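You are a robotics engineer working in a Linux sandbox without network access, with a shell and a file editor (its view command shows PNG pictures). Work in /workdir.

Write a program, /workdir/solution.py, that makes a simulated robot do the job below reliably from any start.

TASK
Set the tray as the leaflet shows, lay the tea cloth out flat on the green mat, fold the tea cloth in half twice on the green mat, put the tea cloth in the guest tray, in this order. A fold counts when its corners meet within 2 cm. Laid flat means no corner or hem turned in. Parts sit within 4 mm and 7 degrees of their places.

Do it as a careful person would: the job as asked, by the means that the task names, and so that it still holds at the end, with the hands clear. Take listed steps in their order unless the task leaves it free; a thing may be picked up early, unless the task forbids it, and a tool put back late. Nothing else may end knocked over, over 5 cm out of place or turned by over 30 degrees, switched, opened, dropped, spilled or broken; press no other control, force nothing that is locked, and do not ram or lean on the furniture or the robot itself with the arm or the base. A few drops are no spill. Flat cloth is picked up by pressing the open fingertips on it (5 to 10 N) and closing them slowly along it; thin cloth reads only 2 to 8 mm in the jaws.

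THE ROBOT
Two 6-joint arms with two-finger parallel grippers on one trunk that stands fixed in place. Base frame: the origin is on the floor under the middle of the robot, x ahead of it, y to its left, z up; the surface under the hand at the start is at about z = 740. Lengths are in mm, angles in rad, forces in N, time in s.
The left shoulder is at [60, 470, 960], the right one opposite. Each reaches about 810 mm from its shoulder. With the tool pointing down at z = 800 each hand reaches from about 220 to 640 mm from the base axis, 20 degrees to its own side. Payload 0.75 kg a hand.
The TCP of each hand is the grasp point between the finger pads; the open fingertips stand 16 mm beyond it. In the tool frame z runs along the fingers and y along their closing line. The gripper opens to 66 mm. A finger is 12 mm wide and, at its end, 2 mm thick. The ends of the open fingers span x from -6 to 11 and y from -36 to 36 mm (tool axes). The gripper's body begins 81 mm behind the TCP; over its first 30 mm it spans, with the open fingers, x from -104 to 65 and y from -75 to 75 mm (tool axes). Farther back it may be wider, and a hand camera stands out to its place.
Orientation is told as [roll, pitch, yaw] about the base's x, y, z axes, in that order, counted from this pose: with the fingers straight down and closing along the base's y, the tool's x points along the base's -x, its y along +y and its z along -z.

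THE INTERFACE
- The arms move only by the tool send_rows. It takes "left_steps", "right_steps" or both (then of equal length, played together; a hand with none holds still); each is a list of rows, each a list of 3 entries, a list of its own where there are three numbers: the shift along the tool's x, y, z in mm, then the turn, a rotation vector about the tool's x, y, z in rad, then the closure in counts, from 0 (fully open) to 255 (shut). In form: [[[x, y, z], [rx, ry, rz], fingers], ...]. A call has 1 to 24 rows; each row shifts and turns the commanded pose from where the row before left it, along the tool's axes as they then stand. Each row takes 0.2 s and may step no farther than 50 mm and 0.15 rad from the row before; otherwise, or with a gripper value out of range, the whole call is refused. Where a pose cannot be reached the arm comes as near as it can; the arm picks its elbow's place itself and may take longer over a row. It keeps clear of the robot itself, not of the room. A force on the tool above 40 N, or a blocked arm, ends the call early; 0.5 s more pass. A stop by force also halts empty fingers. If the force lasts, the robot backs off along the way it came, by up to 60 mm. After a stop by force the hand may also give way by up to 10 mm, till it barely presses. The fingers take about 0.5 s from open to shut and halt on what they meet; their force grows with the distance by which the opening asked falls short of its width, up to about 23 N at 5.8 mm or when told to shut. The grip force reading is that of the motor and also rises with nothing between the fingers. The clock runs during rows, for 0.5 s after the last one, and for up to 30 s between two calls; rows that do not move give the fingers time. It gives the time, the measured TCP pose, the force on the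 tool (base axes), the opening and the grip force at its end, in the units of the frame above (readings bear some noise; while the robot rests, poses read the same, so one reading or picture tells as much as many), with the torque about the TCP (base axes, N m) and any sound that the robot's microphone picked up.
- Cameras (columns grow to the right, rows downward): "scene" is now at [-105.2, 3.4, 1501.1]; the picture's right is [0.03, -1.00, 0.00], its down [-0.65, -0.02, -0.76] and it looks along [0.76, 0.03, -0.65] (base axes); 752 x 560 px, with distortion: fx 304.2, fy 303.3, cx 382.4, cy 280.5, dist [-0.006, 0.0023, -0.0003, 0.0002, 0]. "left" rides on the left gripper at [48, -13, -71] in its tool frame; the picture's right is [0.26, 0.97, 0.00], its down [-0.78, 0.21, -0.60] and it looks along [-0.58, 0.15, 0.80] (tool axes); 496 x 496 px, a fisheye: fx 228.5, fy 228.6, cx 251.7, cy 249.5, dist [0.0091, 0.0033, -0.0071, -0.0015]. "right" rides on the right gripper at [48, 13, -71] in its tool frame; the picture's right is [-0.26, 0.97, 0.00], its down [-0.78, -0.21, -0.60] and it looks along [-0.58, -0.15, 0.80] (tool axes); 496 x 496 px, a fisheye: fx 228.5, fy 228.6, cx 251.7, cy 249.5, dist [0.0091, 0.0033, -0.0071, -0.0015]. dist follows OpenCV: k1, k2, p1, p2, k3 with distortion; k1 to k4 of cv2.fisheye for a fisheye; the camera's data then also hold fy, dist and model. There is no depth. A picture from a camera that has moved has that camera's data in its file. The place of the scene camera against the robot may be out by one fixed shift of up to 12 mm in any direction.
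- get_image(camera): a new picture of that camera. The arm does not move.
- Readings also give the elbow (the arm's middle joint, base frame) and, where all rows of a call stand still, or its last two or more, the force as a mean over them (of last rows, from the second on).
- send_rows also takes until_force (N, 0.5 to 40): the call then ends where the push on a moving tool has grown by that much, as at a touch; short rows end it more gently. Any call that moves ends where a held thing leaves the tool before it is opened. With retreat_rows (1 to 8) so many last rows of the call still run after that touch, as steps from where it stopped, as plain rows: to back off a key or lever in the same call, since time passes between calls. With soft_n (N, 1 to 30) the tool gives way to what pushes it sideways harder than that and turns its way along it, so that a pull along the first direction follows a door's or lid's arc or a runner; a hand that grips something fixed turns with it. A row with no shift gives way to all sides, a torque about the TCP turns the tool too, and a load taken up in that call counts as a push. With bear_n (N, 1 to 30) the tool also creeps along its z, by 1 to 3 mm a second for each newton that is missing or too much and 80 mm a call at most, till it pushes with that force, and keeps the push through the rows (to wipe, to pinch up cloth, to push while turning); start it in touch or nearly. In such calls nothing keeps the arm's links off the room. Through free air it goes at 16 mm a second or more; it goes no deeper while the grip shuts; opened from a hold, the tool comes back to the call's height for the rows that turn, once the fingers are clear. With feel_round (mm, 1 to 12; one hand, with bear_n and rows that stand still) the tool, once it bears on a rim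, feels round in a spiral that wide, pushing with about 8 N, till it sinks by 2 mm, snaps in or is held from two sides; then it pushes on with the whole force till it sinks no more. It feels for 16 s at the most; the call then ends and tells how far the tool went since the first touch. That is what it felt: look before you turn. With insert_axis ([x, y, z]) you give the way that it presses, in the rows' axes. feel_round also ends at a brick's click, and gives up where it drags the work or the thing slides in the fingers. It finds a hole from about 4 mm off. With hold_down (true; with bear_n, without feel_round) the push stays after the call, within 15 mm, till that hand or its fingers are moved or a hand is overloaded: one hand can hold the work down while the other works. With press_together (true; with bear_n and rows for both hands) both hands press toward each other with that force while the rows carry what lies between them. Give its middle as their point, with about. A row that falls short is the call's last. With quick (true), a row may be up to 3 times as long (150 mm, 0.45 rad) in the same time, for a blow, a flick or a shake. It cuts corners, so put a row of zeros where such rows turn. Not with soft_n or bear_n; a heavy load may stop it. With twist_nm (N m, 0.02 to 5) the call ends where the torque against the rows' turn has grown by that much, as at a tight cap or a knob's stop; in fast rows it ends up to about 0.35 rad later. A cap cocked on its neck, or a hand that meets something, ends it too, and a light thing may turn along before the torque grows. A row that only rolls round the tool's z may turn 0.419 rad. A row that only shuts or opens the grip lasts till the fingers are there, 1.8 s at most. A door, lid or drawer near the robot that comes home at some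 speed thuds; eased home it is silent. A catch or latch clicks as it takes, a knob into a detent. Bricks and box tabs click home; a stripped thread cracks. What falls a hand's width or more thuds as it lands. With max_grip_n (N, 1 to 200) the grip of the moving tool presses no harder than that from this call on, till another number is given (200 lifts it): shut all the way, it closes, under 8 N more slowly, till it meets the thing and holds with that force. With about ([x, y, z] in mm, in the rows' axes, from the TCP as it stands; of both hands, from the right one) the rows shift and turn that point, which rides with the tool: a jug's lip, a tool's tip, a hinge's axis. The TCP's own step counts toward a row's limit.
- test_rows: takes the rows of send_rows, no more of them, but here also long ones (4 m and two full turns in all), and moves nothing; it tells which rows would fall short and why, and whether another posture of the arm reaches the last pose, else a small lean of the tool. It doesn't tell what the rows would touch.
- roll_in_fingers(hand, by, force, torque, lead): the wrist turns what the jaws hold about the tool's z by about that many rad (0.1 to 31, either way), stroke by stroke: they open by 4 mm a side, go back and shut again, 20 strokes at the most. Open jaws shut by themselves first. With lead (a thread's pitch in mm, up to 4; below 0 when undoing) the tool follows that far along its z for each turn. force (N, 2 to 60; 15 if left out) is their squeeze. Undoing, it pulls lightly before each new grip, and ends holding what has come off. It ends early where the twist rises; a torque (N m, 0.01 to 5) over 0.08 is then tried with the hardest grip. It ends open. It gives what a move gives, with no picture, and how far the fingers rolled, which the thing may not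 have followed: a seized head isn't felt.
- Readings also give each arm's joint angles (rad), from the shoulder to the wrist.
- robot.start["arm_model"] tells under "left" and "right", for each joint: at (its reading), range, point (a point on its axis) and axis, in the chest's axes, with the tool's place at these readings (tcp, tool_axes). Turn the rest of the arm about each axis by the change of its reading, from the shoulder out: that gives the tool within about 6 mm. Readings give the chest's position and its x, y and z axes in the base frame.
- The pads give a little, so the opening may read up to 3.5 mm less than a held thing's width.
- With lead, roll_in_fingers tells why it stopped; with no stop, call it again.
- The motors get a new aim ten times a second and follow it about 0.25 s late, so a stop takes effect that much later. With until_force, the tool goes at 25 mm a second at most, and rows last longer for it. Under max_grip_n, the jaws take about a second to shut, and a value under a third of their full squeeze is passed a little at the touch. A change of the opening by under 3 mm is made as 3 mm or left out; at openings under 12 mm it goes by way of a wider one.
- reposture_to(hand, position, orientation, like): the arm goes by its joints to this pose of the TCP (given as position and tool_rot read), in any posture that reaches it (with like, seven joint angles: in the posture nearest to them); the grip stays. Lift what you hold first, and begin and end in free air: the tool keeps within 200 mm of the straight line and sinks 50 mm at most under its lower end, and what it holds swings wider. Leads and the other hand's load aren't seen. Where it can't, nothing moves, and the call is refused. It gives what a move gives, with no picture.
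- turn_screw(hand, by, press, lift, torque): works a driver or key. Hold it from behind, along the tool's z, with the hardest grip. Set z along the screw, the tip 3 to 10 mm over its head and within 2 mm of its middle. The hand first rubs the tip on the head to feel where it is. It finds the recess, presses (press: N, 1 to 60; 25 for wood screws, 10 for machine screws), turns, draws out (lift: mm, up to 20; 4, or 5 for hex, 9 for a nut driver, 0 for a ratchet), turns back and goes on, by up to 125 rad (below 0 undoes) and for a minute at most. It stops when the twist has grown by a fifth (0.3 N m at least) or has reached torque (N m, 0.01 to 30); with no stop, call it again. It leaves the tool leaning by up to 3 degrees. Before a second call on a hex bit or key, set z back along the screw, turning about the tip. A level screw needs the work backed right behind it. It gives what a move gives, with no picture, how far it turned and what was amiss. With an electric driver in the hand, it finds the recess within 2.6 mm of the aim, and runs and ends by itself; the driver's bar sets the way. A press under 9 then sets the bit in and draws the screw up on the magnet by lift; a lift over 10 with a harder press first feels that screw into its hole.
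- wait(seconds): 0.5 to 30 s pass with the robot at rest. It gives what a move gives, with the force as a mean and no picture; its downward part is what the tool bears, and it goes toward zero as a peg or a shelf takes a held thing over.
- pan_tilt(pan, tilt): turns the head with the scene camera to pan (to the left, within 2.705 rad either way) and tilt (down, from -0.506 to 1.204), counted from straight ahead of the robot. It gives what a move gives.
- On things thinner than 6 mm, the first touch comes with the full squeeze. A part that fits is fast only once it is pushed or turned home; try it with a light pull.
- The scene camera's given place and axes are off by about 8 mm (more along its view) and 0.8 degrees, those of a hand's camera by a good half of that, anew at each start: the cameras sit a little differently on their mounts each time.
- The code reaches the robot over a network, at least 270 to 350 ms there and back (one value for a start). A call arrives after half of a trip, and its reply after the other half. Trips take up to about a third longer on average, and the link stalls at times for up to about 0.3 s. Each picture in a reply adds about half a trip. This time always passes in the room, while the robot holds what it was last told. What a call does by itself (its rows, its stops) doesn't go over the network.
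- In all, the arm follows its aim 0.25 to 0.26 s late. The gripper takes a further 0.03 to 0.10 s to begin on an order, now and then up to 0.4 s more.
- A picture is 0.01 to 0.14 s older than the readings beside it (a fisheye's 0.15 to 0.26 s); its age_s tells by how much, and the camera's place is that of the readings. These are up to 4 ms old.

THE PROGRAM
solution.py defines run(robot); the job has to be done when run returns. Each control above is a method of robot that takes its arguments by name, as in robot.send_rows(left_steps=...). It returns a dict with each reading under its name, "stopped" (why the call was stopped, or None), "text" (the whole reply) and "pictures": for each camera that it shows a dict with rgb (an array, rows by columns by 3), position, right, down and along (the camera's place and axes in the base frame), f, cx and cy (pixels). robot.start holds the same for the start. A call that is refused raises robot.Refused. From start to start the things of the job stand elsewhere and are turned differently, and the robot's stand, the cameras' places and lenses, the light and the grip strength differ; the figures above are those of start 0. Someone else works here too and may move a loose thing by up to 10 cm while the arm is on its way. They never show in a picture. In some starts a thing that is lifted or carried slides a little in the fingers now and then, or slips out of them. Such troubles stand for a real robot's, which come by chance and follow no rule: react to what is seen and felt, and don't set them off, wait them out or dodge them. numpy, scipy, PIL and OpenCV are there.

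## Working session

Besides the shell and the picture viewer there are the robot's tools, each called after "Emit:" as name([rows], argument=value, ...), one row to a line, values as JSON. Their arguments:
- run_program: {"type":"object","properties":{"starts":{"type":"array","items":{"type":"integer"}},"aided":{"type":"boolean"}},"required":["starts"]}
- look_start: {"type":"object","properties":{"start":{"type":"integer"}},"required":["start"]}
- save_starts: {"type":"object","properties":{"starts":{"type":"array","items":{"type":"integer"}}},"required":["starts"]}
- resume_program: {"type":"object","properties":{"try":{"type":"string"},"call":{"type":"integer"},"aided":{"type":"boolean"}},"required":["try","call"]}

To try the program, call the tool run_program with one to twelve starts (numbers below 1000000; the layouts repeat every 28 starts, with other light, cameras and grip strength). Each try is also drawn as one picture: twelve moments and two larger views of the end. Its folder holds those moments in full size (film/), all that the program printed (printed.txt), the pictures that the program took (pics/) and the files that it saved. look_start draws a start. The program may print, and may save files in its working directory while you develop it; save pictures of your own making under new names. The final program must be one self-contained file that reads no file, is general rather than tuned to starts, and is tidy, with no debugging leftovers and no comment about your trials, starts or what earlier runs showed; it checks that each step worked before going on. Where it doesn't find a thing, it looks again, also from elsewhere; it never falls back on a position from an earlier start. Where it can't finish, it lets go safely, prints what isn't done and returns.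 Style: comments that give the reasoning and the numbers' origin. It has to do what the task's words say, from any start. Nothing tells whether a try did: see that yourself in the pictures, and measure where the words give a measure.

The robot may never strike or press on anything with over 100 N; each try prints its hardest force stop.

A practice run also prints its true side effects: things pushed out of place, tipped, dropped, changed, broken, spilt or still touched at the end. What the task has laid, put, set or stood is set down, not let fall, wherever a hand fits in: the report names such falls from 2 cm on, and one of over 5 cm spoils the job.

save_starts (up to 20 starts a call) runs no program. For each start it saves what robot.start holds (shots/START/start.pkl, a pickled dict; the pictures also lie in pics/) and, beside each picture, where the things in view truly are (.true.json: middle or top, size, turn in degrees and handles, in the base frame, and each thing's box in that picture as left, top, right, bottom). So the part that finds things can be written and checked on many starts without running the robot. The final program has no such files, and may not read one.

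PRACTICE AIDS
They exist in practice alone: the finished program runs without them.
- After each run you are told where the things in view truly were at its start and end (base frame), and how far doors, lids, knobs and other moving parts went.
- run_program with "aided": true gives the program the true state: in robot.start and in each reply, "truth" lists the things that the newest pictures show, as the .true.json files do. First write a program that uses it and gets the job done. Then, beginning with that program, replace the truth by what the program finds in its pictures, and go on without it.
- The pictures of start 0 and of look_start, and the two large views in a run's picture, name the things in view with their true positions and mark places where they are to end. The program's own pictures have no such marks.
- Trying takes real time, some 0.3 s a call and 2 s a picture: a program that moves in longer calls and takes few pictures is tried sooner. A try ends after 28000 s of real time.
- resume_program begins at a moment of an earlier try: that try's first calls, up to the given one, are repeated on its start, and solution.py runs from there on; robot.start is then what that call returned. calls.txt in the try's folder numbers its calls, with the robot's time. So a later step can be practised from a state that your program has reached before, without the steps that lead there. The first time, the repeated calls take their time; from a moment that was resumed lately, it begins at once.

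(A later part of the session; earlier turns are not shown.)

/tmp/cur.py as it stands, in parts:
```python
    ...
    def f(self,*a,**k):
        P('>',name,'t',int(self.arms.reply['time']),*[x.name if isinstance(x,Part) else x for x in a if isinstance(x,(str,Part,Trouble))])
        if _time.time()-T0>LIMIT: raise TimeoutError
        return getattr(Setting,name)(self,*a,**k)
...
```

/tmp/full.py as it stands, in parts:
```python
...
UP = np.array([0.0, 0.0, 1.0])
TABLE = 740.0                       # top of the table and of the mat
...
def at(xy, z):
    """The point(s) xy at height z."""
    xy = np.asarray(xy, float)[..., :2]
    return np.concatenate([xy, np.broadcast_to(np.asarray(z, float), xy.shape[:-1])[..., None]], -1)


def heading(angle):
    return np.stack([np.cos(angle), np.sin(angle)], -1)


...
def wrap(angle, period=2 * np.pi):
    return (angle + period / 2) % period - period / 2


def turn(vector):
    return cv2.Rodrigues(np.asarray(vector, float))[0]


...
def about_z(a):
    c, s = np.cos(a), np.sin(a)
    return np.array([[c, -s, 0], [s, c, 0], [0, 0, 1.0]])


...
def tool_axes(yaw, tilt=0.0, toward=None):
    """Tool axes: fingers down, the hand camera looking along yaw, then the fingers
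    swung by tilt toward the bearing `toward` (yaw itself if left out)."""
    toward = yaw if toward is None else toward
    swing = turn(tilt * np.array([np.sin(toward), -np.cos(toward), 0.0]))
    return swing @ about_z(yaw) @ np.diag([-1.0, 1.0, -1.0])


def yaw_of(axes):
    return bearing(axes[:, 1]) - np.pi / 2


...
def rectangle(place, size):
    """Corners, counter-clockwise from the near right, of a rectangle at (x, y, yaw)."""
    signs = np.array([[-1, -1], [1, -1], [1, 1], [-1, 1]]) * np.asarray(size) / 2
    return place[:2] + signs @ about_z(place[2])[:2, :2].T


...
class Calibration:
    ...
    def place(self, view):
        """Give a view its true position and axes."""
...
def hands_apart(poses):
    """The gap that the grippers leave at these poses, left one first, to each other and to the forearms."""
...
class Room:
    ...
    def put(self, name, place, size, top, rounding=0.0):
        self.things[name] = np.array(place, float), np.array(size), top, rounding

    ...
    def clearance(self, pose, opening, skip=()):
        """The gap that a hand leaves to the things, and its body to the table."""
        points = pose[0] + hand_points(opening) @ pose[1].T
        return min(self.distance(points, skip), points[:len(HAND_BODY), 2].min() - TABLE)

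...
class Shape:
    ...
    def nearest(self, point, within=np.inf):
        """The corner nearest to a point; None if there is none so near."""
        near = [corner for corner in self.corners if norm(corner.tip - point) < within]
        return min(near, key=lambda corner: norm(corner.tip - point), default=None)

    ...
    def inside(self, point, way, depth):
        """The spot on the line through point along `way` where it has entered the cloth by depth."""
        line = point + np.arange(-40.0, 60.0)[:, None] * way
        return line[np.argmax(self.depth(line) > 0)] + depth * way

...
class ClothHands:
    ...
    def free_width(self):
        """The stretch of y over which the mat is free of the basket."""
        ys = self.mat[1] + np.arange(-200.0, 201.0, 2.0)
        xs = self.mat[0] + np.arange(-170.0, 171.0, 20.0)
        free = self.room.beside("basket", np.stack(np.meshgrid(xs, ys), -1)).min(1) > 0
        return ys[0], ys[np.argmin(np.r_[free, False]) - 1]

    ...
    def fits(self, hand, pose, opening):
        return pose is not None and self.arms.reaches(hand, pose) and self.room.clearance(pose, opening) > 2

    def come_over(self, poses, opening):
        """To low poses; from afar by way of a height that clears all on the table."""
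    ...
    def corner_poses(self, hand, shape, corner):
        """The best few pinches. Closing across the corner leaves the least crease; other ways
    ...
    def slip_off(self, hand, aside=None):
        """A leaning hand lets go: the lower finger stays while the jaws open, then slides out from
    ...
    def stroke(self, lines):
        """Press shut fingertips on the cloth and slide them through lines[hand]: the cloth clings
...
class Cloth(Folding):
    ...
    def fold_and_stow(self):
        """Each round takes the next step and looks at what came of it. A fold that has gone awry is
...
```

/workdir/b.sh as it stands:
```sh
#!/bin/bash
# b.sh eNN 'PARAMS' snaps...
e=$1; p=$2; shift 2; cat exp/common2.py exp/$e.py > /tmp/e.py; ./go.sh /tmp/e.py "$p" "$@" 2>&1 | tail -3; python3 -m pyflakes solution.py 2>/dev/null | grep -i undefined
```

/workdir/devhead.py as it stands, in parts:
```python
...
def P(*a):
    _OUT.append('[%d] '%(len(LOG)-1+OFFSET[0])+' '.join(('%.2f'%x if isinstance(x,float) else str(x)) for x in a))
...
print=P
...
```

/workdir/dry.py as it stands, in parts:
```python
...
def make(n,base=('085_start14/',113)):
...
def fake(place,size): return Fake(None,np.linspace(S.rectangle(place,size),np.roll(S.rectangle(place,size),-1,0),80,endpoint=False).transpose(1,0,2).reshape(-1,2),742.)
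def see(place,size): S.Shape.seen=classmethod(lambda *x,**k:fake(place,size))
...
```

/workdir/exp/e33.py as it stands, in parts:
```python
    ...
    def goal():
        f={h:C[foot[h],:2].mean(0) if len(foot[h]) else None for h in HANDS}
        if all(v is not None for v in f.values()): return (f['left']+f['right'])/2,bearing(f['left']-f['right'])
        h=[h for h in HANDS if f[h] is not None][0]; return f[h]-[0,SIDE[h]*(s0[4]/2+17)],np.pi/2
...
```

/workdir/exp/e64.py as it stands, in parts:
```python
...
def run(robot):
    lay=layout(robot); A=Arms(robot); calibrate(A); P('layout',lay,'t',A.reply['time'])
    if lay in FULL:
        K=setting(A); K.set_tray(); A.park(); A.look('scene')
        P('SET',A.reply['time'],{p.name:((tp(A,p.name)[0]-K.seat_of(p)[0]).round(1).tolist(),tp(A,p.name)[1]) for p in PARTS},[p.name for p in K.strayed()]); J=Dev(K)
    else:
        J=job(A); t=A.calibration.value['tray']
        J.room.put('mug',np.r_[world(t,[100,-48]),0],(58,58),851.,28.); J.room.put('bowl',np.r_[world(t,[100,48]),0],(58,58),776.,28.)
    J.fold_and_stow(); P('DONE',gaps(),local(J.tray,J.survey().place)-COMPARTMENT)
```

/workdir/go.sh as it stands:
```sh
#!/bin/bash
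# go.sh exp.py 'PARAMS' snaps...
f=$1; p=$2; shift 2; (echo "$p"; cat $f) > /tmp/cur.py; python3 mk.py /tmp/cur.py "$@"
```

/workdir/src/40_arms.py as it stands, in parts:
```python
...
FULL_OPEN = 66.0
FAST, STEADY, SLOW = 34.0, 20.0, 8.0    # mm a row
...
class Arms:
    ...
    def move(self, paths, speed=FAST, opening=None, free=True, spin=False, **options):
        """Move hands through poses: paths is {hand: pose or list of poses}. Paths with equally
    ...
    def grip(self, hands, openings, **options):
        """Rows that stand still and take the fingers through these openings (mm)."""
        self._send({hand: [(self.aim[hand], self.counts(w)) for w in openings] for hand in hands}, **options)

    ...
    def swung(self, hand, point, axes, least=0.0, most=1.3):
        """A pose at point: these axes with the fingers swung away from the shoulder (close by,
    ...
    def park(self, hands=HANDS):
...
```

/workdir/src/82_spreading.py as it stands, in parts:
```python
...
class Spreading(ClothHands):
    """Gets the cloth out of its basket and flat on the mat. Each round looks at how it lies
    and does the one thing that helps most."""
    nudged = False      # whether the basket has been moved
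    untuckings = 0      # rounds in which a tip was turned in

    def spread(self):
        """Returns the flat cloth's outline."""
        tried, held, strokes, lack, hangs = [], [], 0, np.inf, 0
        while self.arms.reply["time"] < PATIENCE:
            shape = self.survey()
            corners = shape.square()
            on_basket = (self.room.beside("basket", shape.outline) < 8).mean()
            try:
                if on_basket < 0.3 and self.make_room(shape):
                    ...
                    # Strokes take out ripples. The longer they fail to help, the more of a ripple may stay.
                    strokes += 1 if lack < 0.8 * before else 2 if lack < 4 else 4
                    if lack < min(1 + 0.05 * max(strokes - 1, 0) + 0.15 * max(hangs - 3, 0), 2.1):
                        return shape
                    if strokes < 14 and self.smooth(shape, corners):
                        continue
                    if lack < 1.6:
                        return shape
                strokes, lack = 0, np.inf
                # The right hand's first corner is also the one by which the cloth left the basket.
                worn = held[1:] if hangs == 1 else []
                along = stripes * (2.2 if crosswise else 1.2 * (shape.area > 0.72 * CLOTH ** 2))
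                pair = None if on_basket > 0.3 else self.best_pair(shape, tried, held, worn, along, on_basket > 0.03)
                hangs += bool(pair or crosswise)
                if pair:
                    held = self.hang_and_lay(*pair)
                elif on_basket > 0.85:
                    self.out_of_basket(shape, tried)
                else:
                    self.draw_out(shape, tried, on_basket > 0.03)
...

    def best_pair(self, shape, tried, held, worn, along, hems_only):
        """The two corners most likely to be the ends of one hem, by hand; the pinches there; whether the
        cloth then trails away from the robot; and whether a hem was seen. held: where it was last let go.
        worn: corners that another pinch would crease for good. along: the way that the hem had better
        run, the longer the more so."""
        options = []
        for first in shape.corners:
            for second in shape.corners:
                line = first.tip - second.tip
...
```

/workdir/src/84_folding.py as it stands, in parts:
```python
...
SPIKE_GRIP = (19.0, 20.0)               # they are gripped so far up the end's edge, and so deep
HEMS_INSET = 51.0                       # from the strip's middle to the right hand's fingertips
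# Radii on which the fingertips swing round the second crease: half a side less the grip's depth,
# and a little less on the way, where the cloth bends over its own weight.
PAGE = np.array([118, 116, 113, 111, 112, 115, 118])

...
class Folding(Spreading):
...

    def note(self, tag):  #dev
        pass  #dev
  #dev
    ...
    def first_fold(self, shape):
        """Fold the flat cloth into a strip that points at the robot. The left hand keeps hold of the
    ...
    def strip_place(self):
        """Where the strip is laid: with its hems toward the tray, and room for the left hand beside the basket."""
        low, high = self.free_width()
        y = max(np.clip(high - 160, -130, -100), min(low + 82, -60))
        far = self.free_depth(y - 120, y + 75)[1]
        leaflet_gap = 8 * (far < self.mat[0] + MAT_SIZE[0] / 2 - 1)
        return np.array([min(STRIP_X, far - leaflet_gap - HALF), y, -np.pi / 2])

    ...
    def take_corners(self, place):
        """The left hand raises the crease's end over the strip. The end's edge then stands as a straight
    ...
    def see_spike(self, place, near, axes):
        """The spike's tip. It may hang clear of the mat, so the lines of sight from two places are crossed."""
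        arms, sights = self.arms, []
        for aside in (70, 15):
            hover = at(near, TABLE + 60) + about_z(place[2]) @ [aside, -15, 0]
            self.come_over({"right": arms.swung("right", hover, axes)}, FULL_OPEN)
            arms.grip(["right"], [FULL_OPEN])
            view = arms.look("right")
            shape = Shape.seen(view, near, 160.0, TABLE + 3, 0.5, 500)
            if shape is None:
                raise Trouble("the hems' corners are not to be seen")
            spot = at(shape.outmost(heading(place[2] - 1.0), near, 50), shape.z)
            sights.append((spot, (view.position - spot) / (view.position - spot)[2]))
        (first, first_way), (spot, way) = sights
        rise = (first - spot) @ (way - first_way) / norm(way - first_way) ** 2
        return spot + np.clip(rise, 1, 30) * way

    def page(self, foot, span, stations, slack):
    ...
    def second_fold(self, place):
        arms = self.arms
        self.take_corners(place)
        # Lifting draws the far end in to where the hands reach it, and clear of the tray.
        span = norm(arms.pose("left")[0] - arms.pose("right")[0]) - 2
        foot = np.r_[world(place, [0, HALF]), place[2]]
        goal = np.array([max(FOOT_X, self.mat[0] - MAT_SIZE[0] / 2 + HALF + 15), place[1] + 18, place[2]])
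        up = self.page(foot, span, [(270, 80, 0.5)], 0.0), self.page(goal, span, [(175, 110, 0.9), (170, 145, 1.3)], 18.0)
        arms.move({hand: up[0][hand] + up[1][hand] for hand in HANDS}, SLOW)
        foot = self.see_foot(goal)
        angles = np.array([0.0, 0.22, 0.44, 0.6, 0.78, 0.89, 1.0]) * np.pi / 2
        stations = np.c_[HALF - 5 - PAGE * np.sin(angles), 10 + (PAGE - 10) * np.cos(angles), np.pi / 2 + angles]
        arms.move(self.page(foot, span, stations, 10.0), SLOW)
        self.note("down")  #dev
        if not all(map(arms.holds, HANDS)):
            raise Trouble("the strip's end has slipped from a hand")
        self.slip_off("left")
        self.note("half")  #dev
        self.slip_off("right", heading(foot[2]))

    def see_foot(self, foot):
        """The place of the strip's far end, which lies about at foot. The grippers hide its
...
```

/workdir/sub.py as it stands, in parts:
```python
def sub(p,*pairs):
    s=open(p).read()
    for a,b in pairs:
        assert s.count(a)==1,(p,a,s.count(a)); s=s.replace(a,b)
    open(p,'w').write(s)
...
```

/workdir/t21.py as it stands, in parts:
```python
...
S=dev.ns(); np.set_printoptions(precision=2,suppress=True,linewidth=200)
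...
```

```bash
cd /workdir; sed -n 60,125p src/40_arms.py; cp -r src /tmp/src_113; cat > /tmp/p4.py <<'E'
from sub import *
sub('src/84_folding.py',
('''        """The spike's tip. It may hang clear of the mat, so the lines of sight from two places are crossed."""
        arms, sights = self.arms, []
        for aside in (70, 15):
            hover = at(near, TABLE + 60) + about_z(place[2]) @ [aside, -15, 0]
            self.come_over({"right": arms.swung("right", hover, axes)}, FULL_OPEN)
''','''        """The spike's tip. It may hang clear of the mat, so two lines of sight are crossed: from above and from behind."""
        arms, sights = self.arms, []
        for offset, held in (([75, 45, 0], tool_axes(yaw_of(axes), 0.1)), ([15, -15, 0], axes)):
            hover = at(near, TABLE + 60) + about_z(place[2]) @ offset
            self.come_over({"right": arms.swung("right", hover, held)}, FULL_OPEN)
'''),
('''        return spot + np.clip(rise, 1, 30) * way
''','''        print("sights", sights, rise)  #dev
        rise = np.clip(rise, -1, 30)
        return (first + rise * first_way + spot + rise * way) / 2
'''),
('HEMS_INSET = 51.0 ','HEMS_INSET = 53.0 '),
('112, 115, 118])','112, 114, 117])'),
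('''        self.take_corners(place)
''','''        self.take_corners(place)
        if self.variant == "light":  #dev
            arms.grip(["right"], [0, 0], max_grip_n=1.5)  #dev
'''),
('''        foot = self.see_foot(goal)
''','''        if self.variant == "light":  #dev
            arms.grip(["right"], [0, 0], max_grip_n=200)  #dev
        foot = self.see_foot(goal)
'''),
('''        self.slip_off("right", heading(foot[2]))
''','''        turned = 0.0  #dev
        if self.variant in ("closing", "yaw"):  #dev
            arms.park(["left"])  #dev
            point, axes = arms.pose("right")  #dev
            pivot = UP if self.variant == "yaw" else axes[:, 1] * np.sign(axes[2, 1])  #dev
            pose = arms.swung("right", point, turn(0.6 * pivot) @ axes)  #dev
            if self.fits("right", pose, 14.0):  #dev
                arms.move({"right": pose}, SLOW)  #dev
                turned = wrap(yaw_of(pose[1]) - yaw_of(axes))  #dev
                self.note("untwisted")  #dev
        foot[2] += turned  #dev
        self.slip_off("right", heading(foot[2]))
'''),
('''    def note(self, tag):  #dev
''','''    variant = None  #dev
    def note(self, tag):  #dev
'''))
sub('src/82_spreading.py',
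('''    untuckings = 0      # rounds in which a tip was turned in
''','''    untuckings = 0      # rounds in which a tip was turned in
    fetches = 0         # strokes that have brought a corner within reach
'''),
('''                strokes, lack = 0, np.inf
''','''                strokes, lack = 0, np.inf
                if crosswise and self.fetch(shape):
                    continue
'''),
('''    def best_pair(self''','''    def fetch(self, shape):
        """Stroke the far left corner nearer if the left hand can't pinch it. Returns whether it was."""
        corner = shape.nearest(rectangle(shape.place, shape.size)[2], 70)
        if self.fetches > 4 or not corner or self.corner_poses("left", shape, corner):
            return False
        self.fetches += 1
        start = shape.inside(corner.tip, corner.inward, 24.0)
        return self.stroke({"right": [start, start + [-42, 0]]})

    def best_pair(self'''))
sub('exp/e64.py',("    J.fold_and_stow()","    J.variant=VAR.get(lay); P('variant',J.variant); J.fold_and_stow()"))
E
PYTHONPATH=. python3 /tmp/p4.py; cat > t80.py <<'E'
from dry import *
import traceback,dry
for n,foot in((11,598),(1,690),(2,625),(15,690),(9,690),(25,682)):
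  for var in('light','closing','yaw'):
    J=make(n); J.variant=var; a=J.arms; J.room.put('leaflet',(foot+90,J.mat[1],0),(180,432),1010.); low,high=J.free_width(); goal=J.strip_place()
    a.closure=dict.fromkeys(S.HANDS,0); a.park(); dry.f=None; dry.tray=1; o=[]
    a.look=lambda cam:(o.append((a.pose(cam)[0].round().tolist(),int(S.hands_apart([a.pose(h) for h in S.HANDS])),int(J.room.clearance(a.pose(cam),66.)))) if cam=='right' else 0,type('V',(),dict(position=a.pose(cam)[0]+a.pose(cam)[1]@[48,13,-87] if cam!='scene' else None)))[1]
    try:
        flat=np.r_[goal[0],(low+high)/2,0]; see(flat,(300,300)); J.see_tips=lambda v,e,w:e; J.first_fold(fake(flat,(300,300))); o.clear()
        see(goal+[0,6,0],(138,300)); J.see_foot=lambda g:g+[12,0,0]; J.note=lambda t:o.append(t); J.second_fold(goal); print(n,var,goal,'ok',o)
    except S.Trouble as t: print(n,var,goal,t,[f.name+':%d'%f.lineno for f in traceback.extract_tb(t.__traceback__)[2:]],[a.pose(h)[0].round() for h in S.HANDS])
E
python3 t80.py | grep -v "left': np\|^sights"
```

```text
        view = View(camera, self.robot.get_image(camera=camera)["pictures"][camera])
        view.opening = self.opening.get(camera)
        view.image *= self.calibration.gain.get(camera, 1)
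        return self.calibration.place(view)

    def _send(self, aims, **options):
        """Play joint aims, one a row and hand. Returns whether a force that was asked for stopped it."""
        count = len(next(iter(aims.values())))
        size, first = int(np.ceil(count / np.ceil(count / 24))), 0
        held = {hand: self.opening[hand] for hand in aims if self.holds(hand) and aims[hand][-1][1] == 255}
        while first < count:
            chunks = {hand: series[first:first + size] for hand, series in aims.items()}
            try:
                reply = self.robot.send_rows(**{hand + "_steps": self._rows(hand, chunks[hand]) for hand in aims}, **options)
            except self.robot.Refused as refusal:
                raise Trouble("a move was refused: %s" % refusal) from None
            self._read(reply)
            for hand in aims:
                self.aim[hand], self.closure[hand] = chunks[hand][-1]
            stopped = reply["stopped"]
            if stopped:
                for hand in aims:       # a stop sets the command to the measured pose
                    self.aim[hand] = self.q[hand].copy()
                if "as was asked" in stopped:
                    return True
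                # Cloth that only brushes a pad counts as a thing that got lost, too.
                if "left the tool" not in stopped or any(self.opening[hand] < max(0.6, width - 12) for hand, width in held.items()):
                    raise Trouble("a move was " + stopped.split(";")[0])
                first += max(int(re.search(r"row (\d+)", stopped)[1]) - 2, 1)
                continue
            short = re.findall(r"short by ([\d.]+) mm", reply["text"])
            if short:
                for hand in aims:       # the command now lies where the arm got to
                    self.aim[hand] = self.q[hand] - sag(hand, self.q[hand])
                if "meet the other arm" in reply["text"]:
                    raise Crowded()
                if max(map(float, short)) > 12:
                    raise Trouble("an arm fell short of its aim")
            first += size
        return False

    def _rows(self, hand, aims):
        poses = [forward(hand, aim)[:2] for aim in [self.aim[hand]] + [aim for aim, _ in aims]]
        return [[((b[0] - a[0]) @ a[1]).round(3).tolist(), turn_of(a[1].T @ b[1]).round(5).tolist(), int(closure)]
                for a, b, (_, closure) in zip(poses, poses[1:], aims)]

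    def holds(self, hand):
        return self.closure[hand] == 255 and self.opening[hand] > 0.6

    def _track(self, hand, poses, lengths, shares):
        """Joint angles now and at those shares of a chain of straight lines from the present pose."""
        chain = [self.pose(hand)] + poses
        ends = np.r_[0, np.cumsum(lengths)]
        track = [self.q[hand]]
        for s in shares * ends[-1]:
            i = min(np.searchsorted(ends, s, "right"), len(poses)) - 1
            track.append(self.joints(hand, between(chain[i], chain[i + 1], (s - ends[i]) / lengths[i])))
        if track[-1] is None:
            raise Trouble("the %s hand can't reach %s" % (hand, poses[-1][0].round()))
        # Where the line leaves the arm's range, the joints go straight across the gap.
        known = [i for i, q in enumerate(track) if q is not None]
        return resampled(np.array([track[i] for i in known]), np.arange(len(track)), known)

    def _parts(self, hand, track, spin):
        """Into how many rows each step of a track has to be cut. A wrist that has to spin round
        swings the hand off its line, so it may do so only when empty and high up."""
11 light [ 439.   -100.     -1.57] ok ['raised', ([333.0, -227.0, 794.0], 39, 37), ([271.0, -169.0, 794.0], 10, 1), 'under', 'shut', 'down', 'half']
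11 closing [ 439.   -100.     -1.57] ok ['raised', ([333.0, -227.0, 794.0], 39, 37), ([271.0, -169.0, 794.0], 10, 1), 'under', 'shut', 'down', 'half', 'untwisted']
11 yaw [ 439.   -100.     -1.57] ok ['raised', ([333.0, -227.0, 794.0], 39, 37), ([271.0, -169.0, 794.0], 10, 1), 'under', 'shut', 'down', 'half', 'untwisted']
1 light [ 475.   -100.     -1.57] ok ['raised', ([369.0, -227.0, 793.0], 40, 37), ([303.0, -179.0, 788.0], 67, 10), 'under', 'shut', 'down', 'half']
1 closing [ 475.   -100.     -1.57] ok ['raised', ([369.0, -227.0, 793.0], 40, 37), ([303.0, -179.0, 788.0], 67, 10), 'under', 'shut', 'down', 'half', 'untwisted']
1 yaw [ 475.   -100.     -1.57] ok ['raised', ([369.0, -227.0, 793.0], 40, 37), ([303.0, -179.0, 788.0], 67, 10), 'under', 'shut', 'down', 'half', 'untwisted']
2 light [455.   -60.    -1.57] ok ['raised', ([348.0, -187.0, 793.0], 39, 36), ([285.0, -135.0, 790.0], 35, 5), 'under', 'shut', 'down', 'half']
2 closing [455.   -60.    -1.57] ok ['raised', ([348.0, -187.0, 793.0], 39, 36), ([285.0, -135.0, 790.0], 35, 5), 'under', 'shut', 'down', 'half', 'untwisted']
2 yaw [455.   -60.    -1.57] ok ['raised', ([348.0, -187.0, 793.0], 39, 36), ([285.0, -135.0, 790.0], 35, 5), 'under', 'shut', 'down', 'half', 'untwisted']
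15 light [ 455.   -100.     -1.57] ok ['raised', ([349.0, -227.0, 794.0], 40, 70), ([283.0, -179.0, 789.0], 38, 6), 'under', 'shut', 'down', 'half']
15 closing [ 455.   -100.     -1.57] ok ['raised', ([349.0, -227.0, 794.0], 40, 70), ([283.0, -179.0, 789.0], 38, 6), 'under', 'shut', 'down', 'half', 'untwisted']
15 yaw [ 455.   -100.     -1.57] ok ['raised', ([349.0, -227.0, 794.0], 40, 70), ([283.0, -179.0, 789.0], 38, 6), 'under', 'shut', 'down', 'half', 'untwisted']
9 light [475.   -88.    -1.57] ok ['raised', ([369.0, -215.0, 793.0], 39, 36), ([303.0, -167.0, 788.0], 67, 9), 'under', 'shut', 'down', 'half']
9 closing [475.   -88.    -1.57] ok ['raised', ([369.0, -215.0, 793.0], 39, 36), ([303.0, -167.0, 788.0], 67, 9), 'under', 'shut', 'down', 'half', 'untwisted']
9 yaw [475.   -88.    -1.57] ok ['raised', ([369.0, -215.0, 793.0], 39, 36), ([303.0, -167.0, 788.0], 67, 9), 'under', 'shut', 'down', 'half', 'untwisted']
25 light [ 455.   -106.     -1.57] ok ['raised', ([349.0, -233.0, 794.0], 35, 64), ([283.0, -185.0, 789.0], 35, 6), 'under', 'shut', 'down', 'half']
25 closing [ 455.   -106.     -1.57] ok ['raised', ([349.0, -233.0, 794.0], 35, 64), ([283.0, -185.0, 789.0], 35, 6), 'under', 'shut', 'down', 'half', 'untwisted']
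25 yaw [ 455.   -106.     -1.57] ok ['raised', ([349.0, -233.0, 794.0], 35, 64), ([283.0, -185.0, 789.0], 35, 6), 'under', 'shut', 'down', 'half', 'untwisted']
```

```bash
cd /workdir; ./b.sh e64 'LIMIT=1260;PICS=();CLOSE=0;STOP=False;FULL=();VAR={0:"light",19:"light",21:"light",5:"light",25:"closing",2:"closing",9:"closing",7:"closing",15:"yaw",13:"yaw"}'; python3 undef.py solution.py | grep undefined
```

```text
(no output)
```

Emit:
run_program(starts=[179,191,168,187,189,173,193,170,177,175,183,181], aided=true)

```text
start 179: the program ran to its end; ended at 501 s after 198 calls; force stops 0; side effects: none; picture: runs/114_start179/film.png
truly, at the start (base frame, mm): drip bowl middle [724.0, 343.0, 755.0], turned 81.0 degrees; tea mug middle [667.0, 259.0, 777.0], turned -24.0 degrees; tea infuser middle [547.0, 242.0, 764.0], turned 86.0 degrees; mug lid middle [548.0, 343.0, 754.0], turned -177.0 degrees; tea cloth middle [393.0, 219.0, 760.0], its own corners [[330.0, 310.0, 750.0], [310.0, 142.0, 749.0], [444.0, 122.0, 745.0], [485.0, 295.0, 745.0]], 32% lying open; green mat top [465.0, -70.0, 740.0], turned -90.0 degrees; tray top [413.0, -400.0, 746.0], turned -90.0 degrees; bamboo basket middle [394.0, 220.0, 755.0], turned -99.0 degrees; guest tray leaflet middle [690.0, -36.0, 873.0], turned -95.0 degrees
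truly, at the end (base frame, mm): drip bowl middle [724.0, 343.0, 755.0], turned 81.0 degrees; tea mug middle [667.0, 259.0, 777.0], turned -24.0 degrees; tea infuser middle [547.0, 242.0, 764.0], turned 86.0 degrees; mug lid middle [548.0, 343.0, 754.0], turned -177.0 degrees; tea cloth middle [398.0, -399.0, 751.0], its own corners [[470.0, -322.0, 752.0], [467.0, -323.0, 747.0], [473.0, -336.0, 757.0], [457.0, -325.0, 755.0]], 27% lying open; green mat top [465.0, -70.0, 740.0], turned -90.0 degrees; tray top [413.0, -400.0, 746.0], turned -90.0 degrees; guest tray middle [460.0, -400.0, 748.0], turned -180.0 degrees

start 191: the program ran to its end; ended at 620 s after 242 calls; force stops 0; side effects: none; picture: runs/114_start191/film.png
truly, at the start (base frame, mm): drip bowl middle [554.0, 92.0, 755.0], turned 110.0 degrees; tea mug middle [648.0, 218.0, 777.0], turned 12.0 degrees; tea infuser middle [456.0, 314.0, 764.0], turned -173.0 degrees; mug lid middle [652.0, 97.0, 754.0], turned -1.0 degrees; tea cloth middle [355.0, 78.0, 760.0], its own corners [[276.0, 155.0, 750.0], [290.0, -14.0, 749.0], [425.0, -7.0, 745.0], [431.0, 171.0, 745.0]], 33% lying open; green mat top [415.0, -170.0, 740.0], turned -90.0 degrees; tray top [363.0, -500.0, 746.0], turned -90.0 degrees; bamboo basket middle [356.0, 79.0, 755.0], turned -87.0 degrees
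truly, at the end (base frame, mm): drip bowl middle [554.0, 92.0, 755.0], turned 110.0 degrees; tea mug middle [648.0, 218.0, 777.0], turned 12.0 degrees; tea infuser middle [456.0, 314.0, 764.0], turned -173.0 degrees; mug lid middle [652.0, 97.0, 754.0], turned -1.0 degrees; tea cloth middle [312.0, -224.0, 748.0], its own corners [[281.0, -25.0, 755.0], [274.0, -255.0, 741.0], [328.0, -391.0, 746.0], [443.0, -167.0, 743.0]], 43% lying open; green mat top [415.0, -170.0, 740.0], turned -90.0 degrees; tray top [363.0, -500.0, 746.0], turned -90.0 degrees; guest tray middle [410.0, -500.0, 748.0], turned 180.0 degrees

start 168: the program ran to its end; ended at 499 s after 207 calls; force stops 0; side effects: none; picture: runs/114_start168/film.png
truly, at the start (base frame, mm): drip bowl middle [538.0, 494.0, 755.0], turned 112.0 degrees; tea mug middle [589.0, 247.0, 777.0], turned 169.0 degrees; tea infuser middle [747.0, 346.0, 764.0], turned 168.0 degrees; mug lid middle [633.0, 352.0, 754.0], turned -1.0 degrees; tea cloth middle [417.0, 322.0, 760.0], its own corners [[359.0, 416.0, 750.0], [331.0, 248.0, 749.0], [463.0, 222.0, 745.0], [513.0, 392.0, 745.0]], 32% lying open; green mat top [465.0, 30.0, 740.0], turned -90.0 degrees; tray top [413.0, -300.0, 746.0], turned -90.0 degrees; bamboo basket middle [418.0, 322.0, 755.0], turned -102.0 degrees
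truly, at the end (base frame, mm): drip bowl middle [538.0, 494.0, 755.0], turned 112.0 degrees; tea mug middle [589.0, 247.0, 777.0], turned 169.0 degrees; tea infuser middle [747.0, 346.0, 764.0], turned 168.0 degrees; mug lid middle [633.0, 352.0, 754.0], turned -1.0 degrees; tea cloth middle [392.0, -301.0, 752.0], its own corners [[454.0, -222.0, 753.0], [455.0, -222.0, 747.0], [452.0, -228.0, 756.0], [438.0, -215.0, 753.0]], 26% lying open; green mat top [465.0, 30.0, 740.0], turned -90.0 degrees; tray top [413.0, -300.0, 746.0], turned -90.0 degrees; red tin middle [410.0, -970.0, 750.0], turned -90.0 degrees; bamboo basket middle [418.0, 322.0, 755.0], turned -102.0 degrees

start 187: the program ran to its end; ended at 557 s after 216 calls; force stops 0; side effects: none; picture: runs/114_start187/film.png
truly, at the start (base frame, mm): drip bowl middle [602.0, 160.0, 755.0], turned -167.0 degrees; tea mug middle [502.0, 350.0, 777.0], turned -171.0 degrees; tea infuser middle [739.0, 307.0, 764.0], turned -92.0 degrees; mug lid middle [629.0, 262.0, 754.0], turned 152.0 degrees; tea cloth middle [367.0, 185.0, 760.0], its own corners [[289.0, 263.0, 750.0], [301.0, 93.0, 749.0], [435.0, 99.0, 745.0], [444.0, 276.0, 745.0]], 32% lying open; green mat top [465.0, -70.0, 740.0], turned -90.0 degrees; tray top [413.0, -400.0, 746.0], turned -90.0 degrees; bamboo basket middle [368.0, 185.0, 755.0], turned -88.0 degrees
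truly, at the end (base frame, mm): drip bowl middle [602.0, 160.0, 755.0], turned -167.0 degrees; tea mug middle [502.0, 350.0, 777.0], turned -171.0 degrees; tea infuser middle [739.0, 307.0, 764.0], turned -92.0 degrees; mug lid middle [629.0, 262.0, 754.0], turned 152.0 degrees; tea cloth middle [393.0, -395.0, 751.0], its own corners [[449.0, -302.0, 758.0], [454.0, -306.0, 751.0], [454.0, -325.0, 756.0], [438.0, -315.0, 755.0]], 27% lying open; green mat top [465.0, -70.0, 740.0], turned -90.0 degrees; tray top [413.0, -400.0, 746.0], turned -90.0 degrees; guest tray middle [460.0, -400.0, 748.0], turned 180.0 degrees

start 189: the program ran to its end; ended at 563 s after 226 calls; force stops 0; side effects: none; picture: runs/114_start189/film.png
truly, at the start (base frame, mm): drip bowl middle [590.0, 265.0, 755.0], turned -100.0 degrees; tea mug middle [434.0, 448.0, 777.0], turned 85.0 degrees; tea infuser middle [701.0, 356.0, 764.0], turned -9.0 degrees; mug lid middle [588.0, 361.0, 754.0], turned -70.0 degrees; tea cloth middle [378.0, 235.0, 760.0], its own corners [[308.0, 321.0, 750.0], [303.0, 151.0, 749.0], [438.0, 143.0, 745.0], [464.0, 318.0, 745.0]], 32% lying open; green mat top [465.0, -70.0, 740.0], turned -90.0 degrees; tray top [413.0, -400.0, 746.0], turned -90.0 degrees; bamboo basket middle [379.0, 236.0, 755.0], turned -94.0 degrees; guest tray middle [460.0, -400.0, 748.0], turned -180.0 degrees
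truly, at the end (base frame, mm): drip bowl middle [590.0, 265.0, 755.0], turned -100.0 degrees; tea mug middle [434.0, 448.0, 777.0], turned 85.0 degrees; tea infuser middle [701.0, 356.0, 764.0], turned -9.0 degrees; mug lid middle [588.0, 361.0, 754.0], turned -70.0 degrees; tea cloth middle [386.0, -65.0, 746.0], its own corners [[440.0, -157.0, 751.0], [438.0, -152.0, 746.0], [442.0, -147.0, 745.0], [442.0, -130.0, 741.0]], 27% lying open; green mat top [465.0, -70.0, 740.0], turned -90.0 degrees; tray top [413.0, -400.0, 746.0], turned -90.0 degrees; guest tray middle [460.0, -400.0, 748.0], turned -180.0 degrees

start 173: the program ran to its end; ended at 558 s after 231 calls; force stops 0; side effects: none; picture: runs/114_start173/film.png
truly, at the start (base frame, mm): drip bowl middle [585.0, 190.0, 755.0], turned -100.0 degrees; tea mug middle [694.0, 234.0, 777.0], turned 73.0 degrees; tea infuser middle [677.0, 322.0, 764.0], turned 81.0 degrees; mug lid middle [451.0, 430.0, 754.0], turned 91.0 degrees; tea cloth middle [373.0, 207.0, 760.0], its own corners [[292.0, 282.0, 750.0], [309.0, 113.0, 749.0], [443.0, 122.0, 745.0], [447.0, 300.0, 745.0]], 32% lying open; green mat top [465.0, -70.0, 740.0], turned -90.0 degrees; tray top [413.0, -400.0, 746.0], turned -90.0 degrees; bamboo basket middle [374.0, 207.0, 755.0], turned -87.0 degrees; guest tray middle [460.0, -400.0, 748.0], turned 180.0 degrees
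truly, at the end (base frame, mm): drip bowl middle [585.0, 190.0, 755.0], turned -100.0 degrees; tea mug middle [694.0, 234.0, 777.0], turned 73.0 degrees; tea infuser middle [677.0, 322.0, 764.0], turned 81.0 degrees; mug lid middle [451.0, 430.0, 754.0], turned 91.0 degrees; tea cloth middle [405.0, -397.0, 751.0], its own corners [[472.0, -314.0, 747.0], [469.0, -319.0, 747.0], [482.0, -336.0, 757.0], [474.0, -333.0, 751.0]], 27% lying open; green mat top [465.0, -70.0, 740.0], turned -90.0 degrees; tray top [413.0, -400.0, 746.0], turned -90.0 degrees; guest tray middle [460.0, -400.0, 748.0], turned -180.0 degrees

start 193: the program ran to its end; ended at 489 s after 196 calls; force stops 0; side effects: none; picture: runs/114_start193/film.png
truly, at the start (base frame, mm): drip bowl middle [509.0, 240.0, 755.0], turned 133.0 degrees; tea mug middle [536.0, 127.0, 777.0], turned -98.0 degrees; tea infuser middle [650.0, 199.0, 764.0], turned -20.0 degrees; mug lid middle [432.0, 384.0, 754.0], turned 50.0 degrees; tea cloth middle [347.0, 158.0, 760.0], its own corners [[271.0, 238.0, 750.0], [278.0, 68.0, 749.0], [413.0, 70.0, 745.0], [426.0, 248.0, 745.0]], 32% lying open; green mat top [415.0, -120.0, 740.0], turned -90.0 degrees; tray top [363.0, -450.0, 746.0], turned -90.0 degrees; bamboo basket middle [348.0, 158.0, 755.0], turned -90.0 degrees; guest tray middle [410.0, -450.0, 748.0], turned 180.0 degrees
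truly, at the end (base frame, mm): drip bowl middle [509.0, 240.0, 755.0], turned 133.0 degrees; tea mug middle [536.0, 127.0, 777.0], turned -98.0 degrees; tea infuser middle [650.0, 199.0, 764.0], turned -20.0 degrees; mug lid middle [432.0, 384.0, 754.0], turned 50.0 degrees; tea cloth middle [339.0, -439.0, 751.0], its own corners [[404.0, -364.0, 754.0], [402.0, -366.0, 747.0], [406.0, -366.0, 757.0], [391.0, -346.0, 759.0]], 28% lying open; green mat top [415.0, -120.0, 740.0], turned -90.0 degrees; tray top [363.0, -450.0, 746.0], turned -90.0 degrees; guest tray middle [410.0, -450.0, 748.0], turned 180.0 degrees

start 170: the program ran to its end; ended at 580 s after 227 calls; force stops 0; side effects: none; picture: runs/114_start170/film.png
truly, at the start (base frame, mm): drip bowl middle [573.0, 312.0, 755.0], turned -35.0 degrees; tea mug middle [638.0, 443.0, 777.0], turned 71.0 degrees; tea infuser middle [713.0, 342.0, 764.0], turned 13.0 degrees; mug lid middle [548.0, 469.0, 754.0], turned -72.0 degrees; tea cloth middle [367.0, 293.0, 760.0], its own corners [[287.0, 369.0, 750.0], [302.0, 200.0, 749.0], [437.0, 208.0, 745.0], [442.0, 386.0, 745.0]], 32% lying open; green mat top [415.0, 80.0, 740.0], turned -90.0 degrees; tray top [363.0, -250.0, 746.0], turned -90.0 degrees; bamboo basket middle [368.0, 293.0, 755.0], turned -87.0 degrees; guest tray middle [410.0, -250.0, 748.0], turned 180.0 degrees; guest tray leaflet middle [696.0, 19.0, 873.0], turned -83.0 degrees
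truly, at the end (base frame, mm): drip bowl middle [573.0, 312.0, 755.0], turned -35.0 degrees; tea mug middle [638.0, 443.0, 777.0], turned 71.0 degrees; tea infuser middle [713.0, 342.0, 764.0], turned 13.0 degrees; mug lid middle [548.0, 469.0, 754.0], turned -72.0 degrees; tea cloth middle [340.0, -253.0, 751.0], its own corners [[408.0, -170.0, 756.0], [406.0, -171.0, 747.0], [395.0, -178.0, 765.0], [385.0, -170.0, 756.0]], 26% lying open; green mat top [415.0, 80.0, 740.0], turned -90.0 degrees; tray top [365.0, -252.0, 746.0], turned -89.0 degrees; red tin middle [360.0, -920.0, 750.0], turned -90.0 degrees; bamboo basket middle [367.0, 321.0, 755.0], turned -87.0 degrees; tea cake middle [480.0, -930.0, 750.0], turned -90.0 degrees

start 177: the program ran to its end; ended at 484 s after 192 calls; force stops 0; side effects: none; picture: runs/114_start177/film.png
truly, at the start (base frame, mm): drip bowl middle [527.0, 368.0, 755.0], turned 4.0 degrees; tea mug middle [691.0, 249.0, 777.0], turned 165.0 degrees; tea infuser middle [640.0, 360.0, 764.0], turned 148.0 degrees; mug lid middle [521.0, 492.0, 754.0], turned 139.0 degrees; tea cloth middle [377.0, 328.0, 760.0], its own corners [[296.0, 403.0, 750.0], [313.0, 234.0, 749.0], [448.0, 244.0, 745.0], [450.0, 422.0, 745.0]], 33% lying open; green mat top [465.0, 30.0, 740.0], turned -90.0 degrees; tray top [413.0, -300.0, 746.0], turned -90.0 degrees; bamboo basket middle [378.0, 328.0, 755.0], turned -86.0 degrees
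truly, at the end (base frame, mm): drip bowl middle [527.0, 368.0, 755.0], turned 4.0 degrees; tea mug middle [691.0, 249.0, 777.0], turned 165.0 degrees; tea infuser middle [640.0, 360.0, 764.0], turned 148.0 degrees; mug lid middle [521.0, 492.0, 754.0], turned 139.0 degrees; tea cloth middle [396.0, -295.0, 751.0], its own corners [[457.0, -209.0, 754.0], [456.0, -213.0, 747.0], [457.0, -221.0, 758.0], [447.0, -212.0, 752.0]], 26% lying open; green mat top [465.0, 30.0, 740.0], turned -90.0 degrees; tray top [413.0, -300.0, 746.0], turned -90.0 degrees; bamboo basket middle [378.0, 328.0, 755.0], turned -86.0 degrees; red tin middle [410.0, -970.0, 750.0], turned -90.0 degrees

start 175: the program ran to its end; ended at 507 s after 209 calls; force stops 0; side effects: none; picture: runs/114_start175/film.png
truly, at the start (base frame, mm): drip bowl middle [593.0, 143.0, 755.0], turned 101.0 degrees; tea mug middle [664.0, 329.0, 777.0], turned -117.0 degrees; tea infuser middle [692.0, 202.0, 764.0], turned -79.0 degrees; mug lid middle [588.0, 232.0, 754.0], turned 9.0 degrees; tea cloth middle [435.0, 280.0, 760.0], its own corners [[367.0, 367.0, 750.0], [358.0, 197.0, 749.0], [493.0, 186.0, 745.0], [523.0, 361.0, 745.0]], 32% lying open; green mat top [515.0, -70.0, 740.0], turned -90.0 degrees; tray top [463.0, -400.0, 746.0], turned -90.0 degrees; bamboo basket middle [437.0, 280.0, 755.0], turned -95.0 degrees
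truly, at the end (base frame, mm): drip bowl middle [593.0, 143.0, 755.0], turned 101.0 degrees; tea mug middle [664.0, 329.0, 777.0], turned -117.0 degrees; tea infuser middle [692.0, 202.0, 764.0], turned -79.0 degrees; mug lid middle [588.0, 232.0, 754.0], turned 9.0 degrees; tea cloth middle [450.0, -396.0, 750.0], its own corners [[523.0, -328.0, 752.0], [522.0, -327.0, 749.0], [515.0, -325.0, 752.0], [508.0, -311.0, 747.0]], 29% lying open; green mat top [515.0, -70.0, 740.0], turned -90.0 degrees; tray top [463.0, -400.0, 746.0], turned -90.0 degrees; guest tray middle [510.0, -400.0, 748.0], turned -180.0 degrees

start 183: the program ran to its end; ended at 538 s after 221 calls; force stops 0; side effects: none; picture: runs/114_start183/film.png
truly, at the start (base frame, mm): drip bowl middle [635.0, 261.0, 755.0], turned -1.0 degrees; tea mug middle [575.0, 130.0, 777.0], turned 51.0 degrees; tea infuser middle [479.0, 59.0, 764.0], turned -107.0 degrees; mug lid middle [546.0, 344.0, 754.0], turned -176.0 degrees; tea cloth middle [347.0, 253.0, 760.0], its own corners [[271.0, 333.0, 750.0], [277.0, 163.0, 749.0], [412.0, 164.0, 745.0], [427.0, 341.0, 745.0]], 32% lying open; green mat top [415.0, -120.0, 740.0], turned -90.0 degrees; tray top [363.0, -450.0, 746.0], turned -90.0 degrees; guest tray middle [410.0, -450.0, 748.0], turned 180.0 degrees
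truly, at the end (base frame, mm): drip bowl middle [635.0, 261.0, 755.0], turned -1.0 degrees; tea mug middle [575.0, 130.0, 777.0], turned 51.0 degrees; tea infuser middle [478.0, 80.0, 765.0], turned -62.0 degrees; mug lid middle [546.0, 344.0, 754.0], turned -176.0 degrees; tea cloth middle [333.0, -447.0, 752.0], its own corners [[398.0, -367.0, 749.0], [397.0, -366.0, 747.0], [381.0, -367.0, 757.0], [376.0, -361.0, 749.0]], 26% lying open; green mat top [415.0, -120.0, 740.0], turned -90.0 degrees; tray top [363.0, -450.0, 746.0], turned -90.0 degrees; guest tray middle [410.0, -450.0, 748.0], turned -180.0 degrees

start 181: the program ran to its end; ended at 500 s after 203 calls; force stops 0; side effects: none; picture: runs/114_start181/film.png
truly, at the start (base frame, mm): drip bowl middle [574.0, 241.0, 755.0], turned -98.0 degrees; tea mug middle [583.0, 157.0, 777.0], turned 78.0 degrees; tea infuser middle [700.0, 277.0, 764.0], turned 127.0 degrees; mug lid middle [551.0, 337.0, 754.0], turned -94.0 degrees; tea cloth middle [378.0, 234.0, 760.0], its own corners [[297.0, 309.0, 750.0], [314.0, 140.0, 749.0], [449.0, 150.0, 745.0], [452.0, 327.0, 745.0]], 32% lying open; green mat top [465.0, -70.0, 740.0], turned -90.0 degrees; tray top [413.0, -400.0, 746.0], turned -90.0 degrees; bamboo basket middle [379.0, 234.0, 755.0], turned -86.0 degrees
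truly, at the end (base frame, mm): drip bowl middle [574.0, 241.0, 755.0], turned -98.0 degrees; tea mug middle [583.0, 157.0, 777.0], turned 78.0 degrees; tea infuser middle [700.0, 277.0, 764.0], turned 127.0 degrees; mug lid middle [551.0, 337.0, 754.0], turned -94.0 degrees; tea cloth middle [396.0, -393.0, 751.0], its own corners [[455.0, -313.0, 750.0], [454.0, -315.0, 747.0], [466.0, -318.0, 753.0], [459.0, -313.0, 752.0]], 28% lying open; green mat top [465.0, -70.0, 740.0], turned -90.0 degrees; tray top [413.0, -400.0, 746.0], turned -90.0 degrees; guest tray middle [460.0, -400.0, 748.0], turned -180.0 degrees
```

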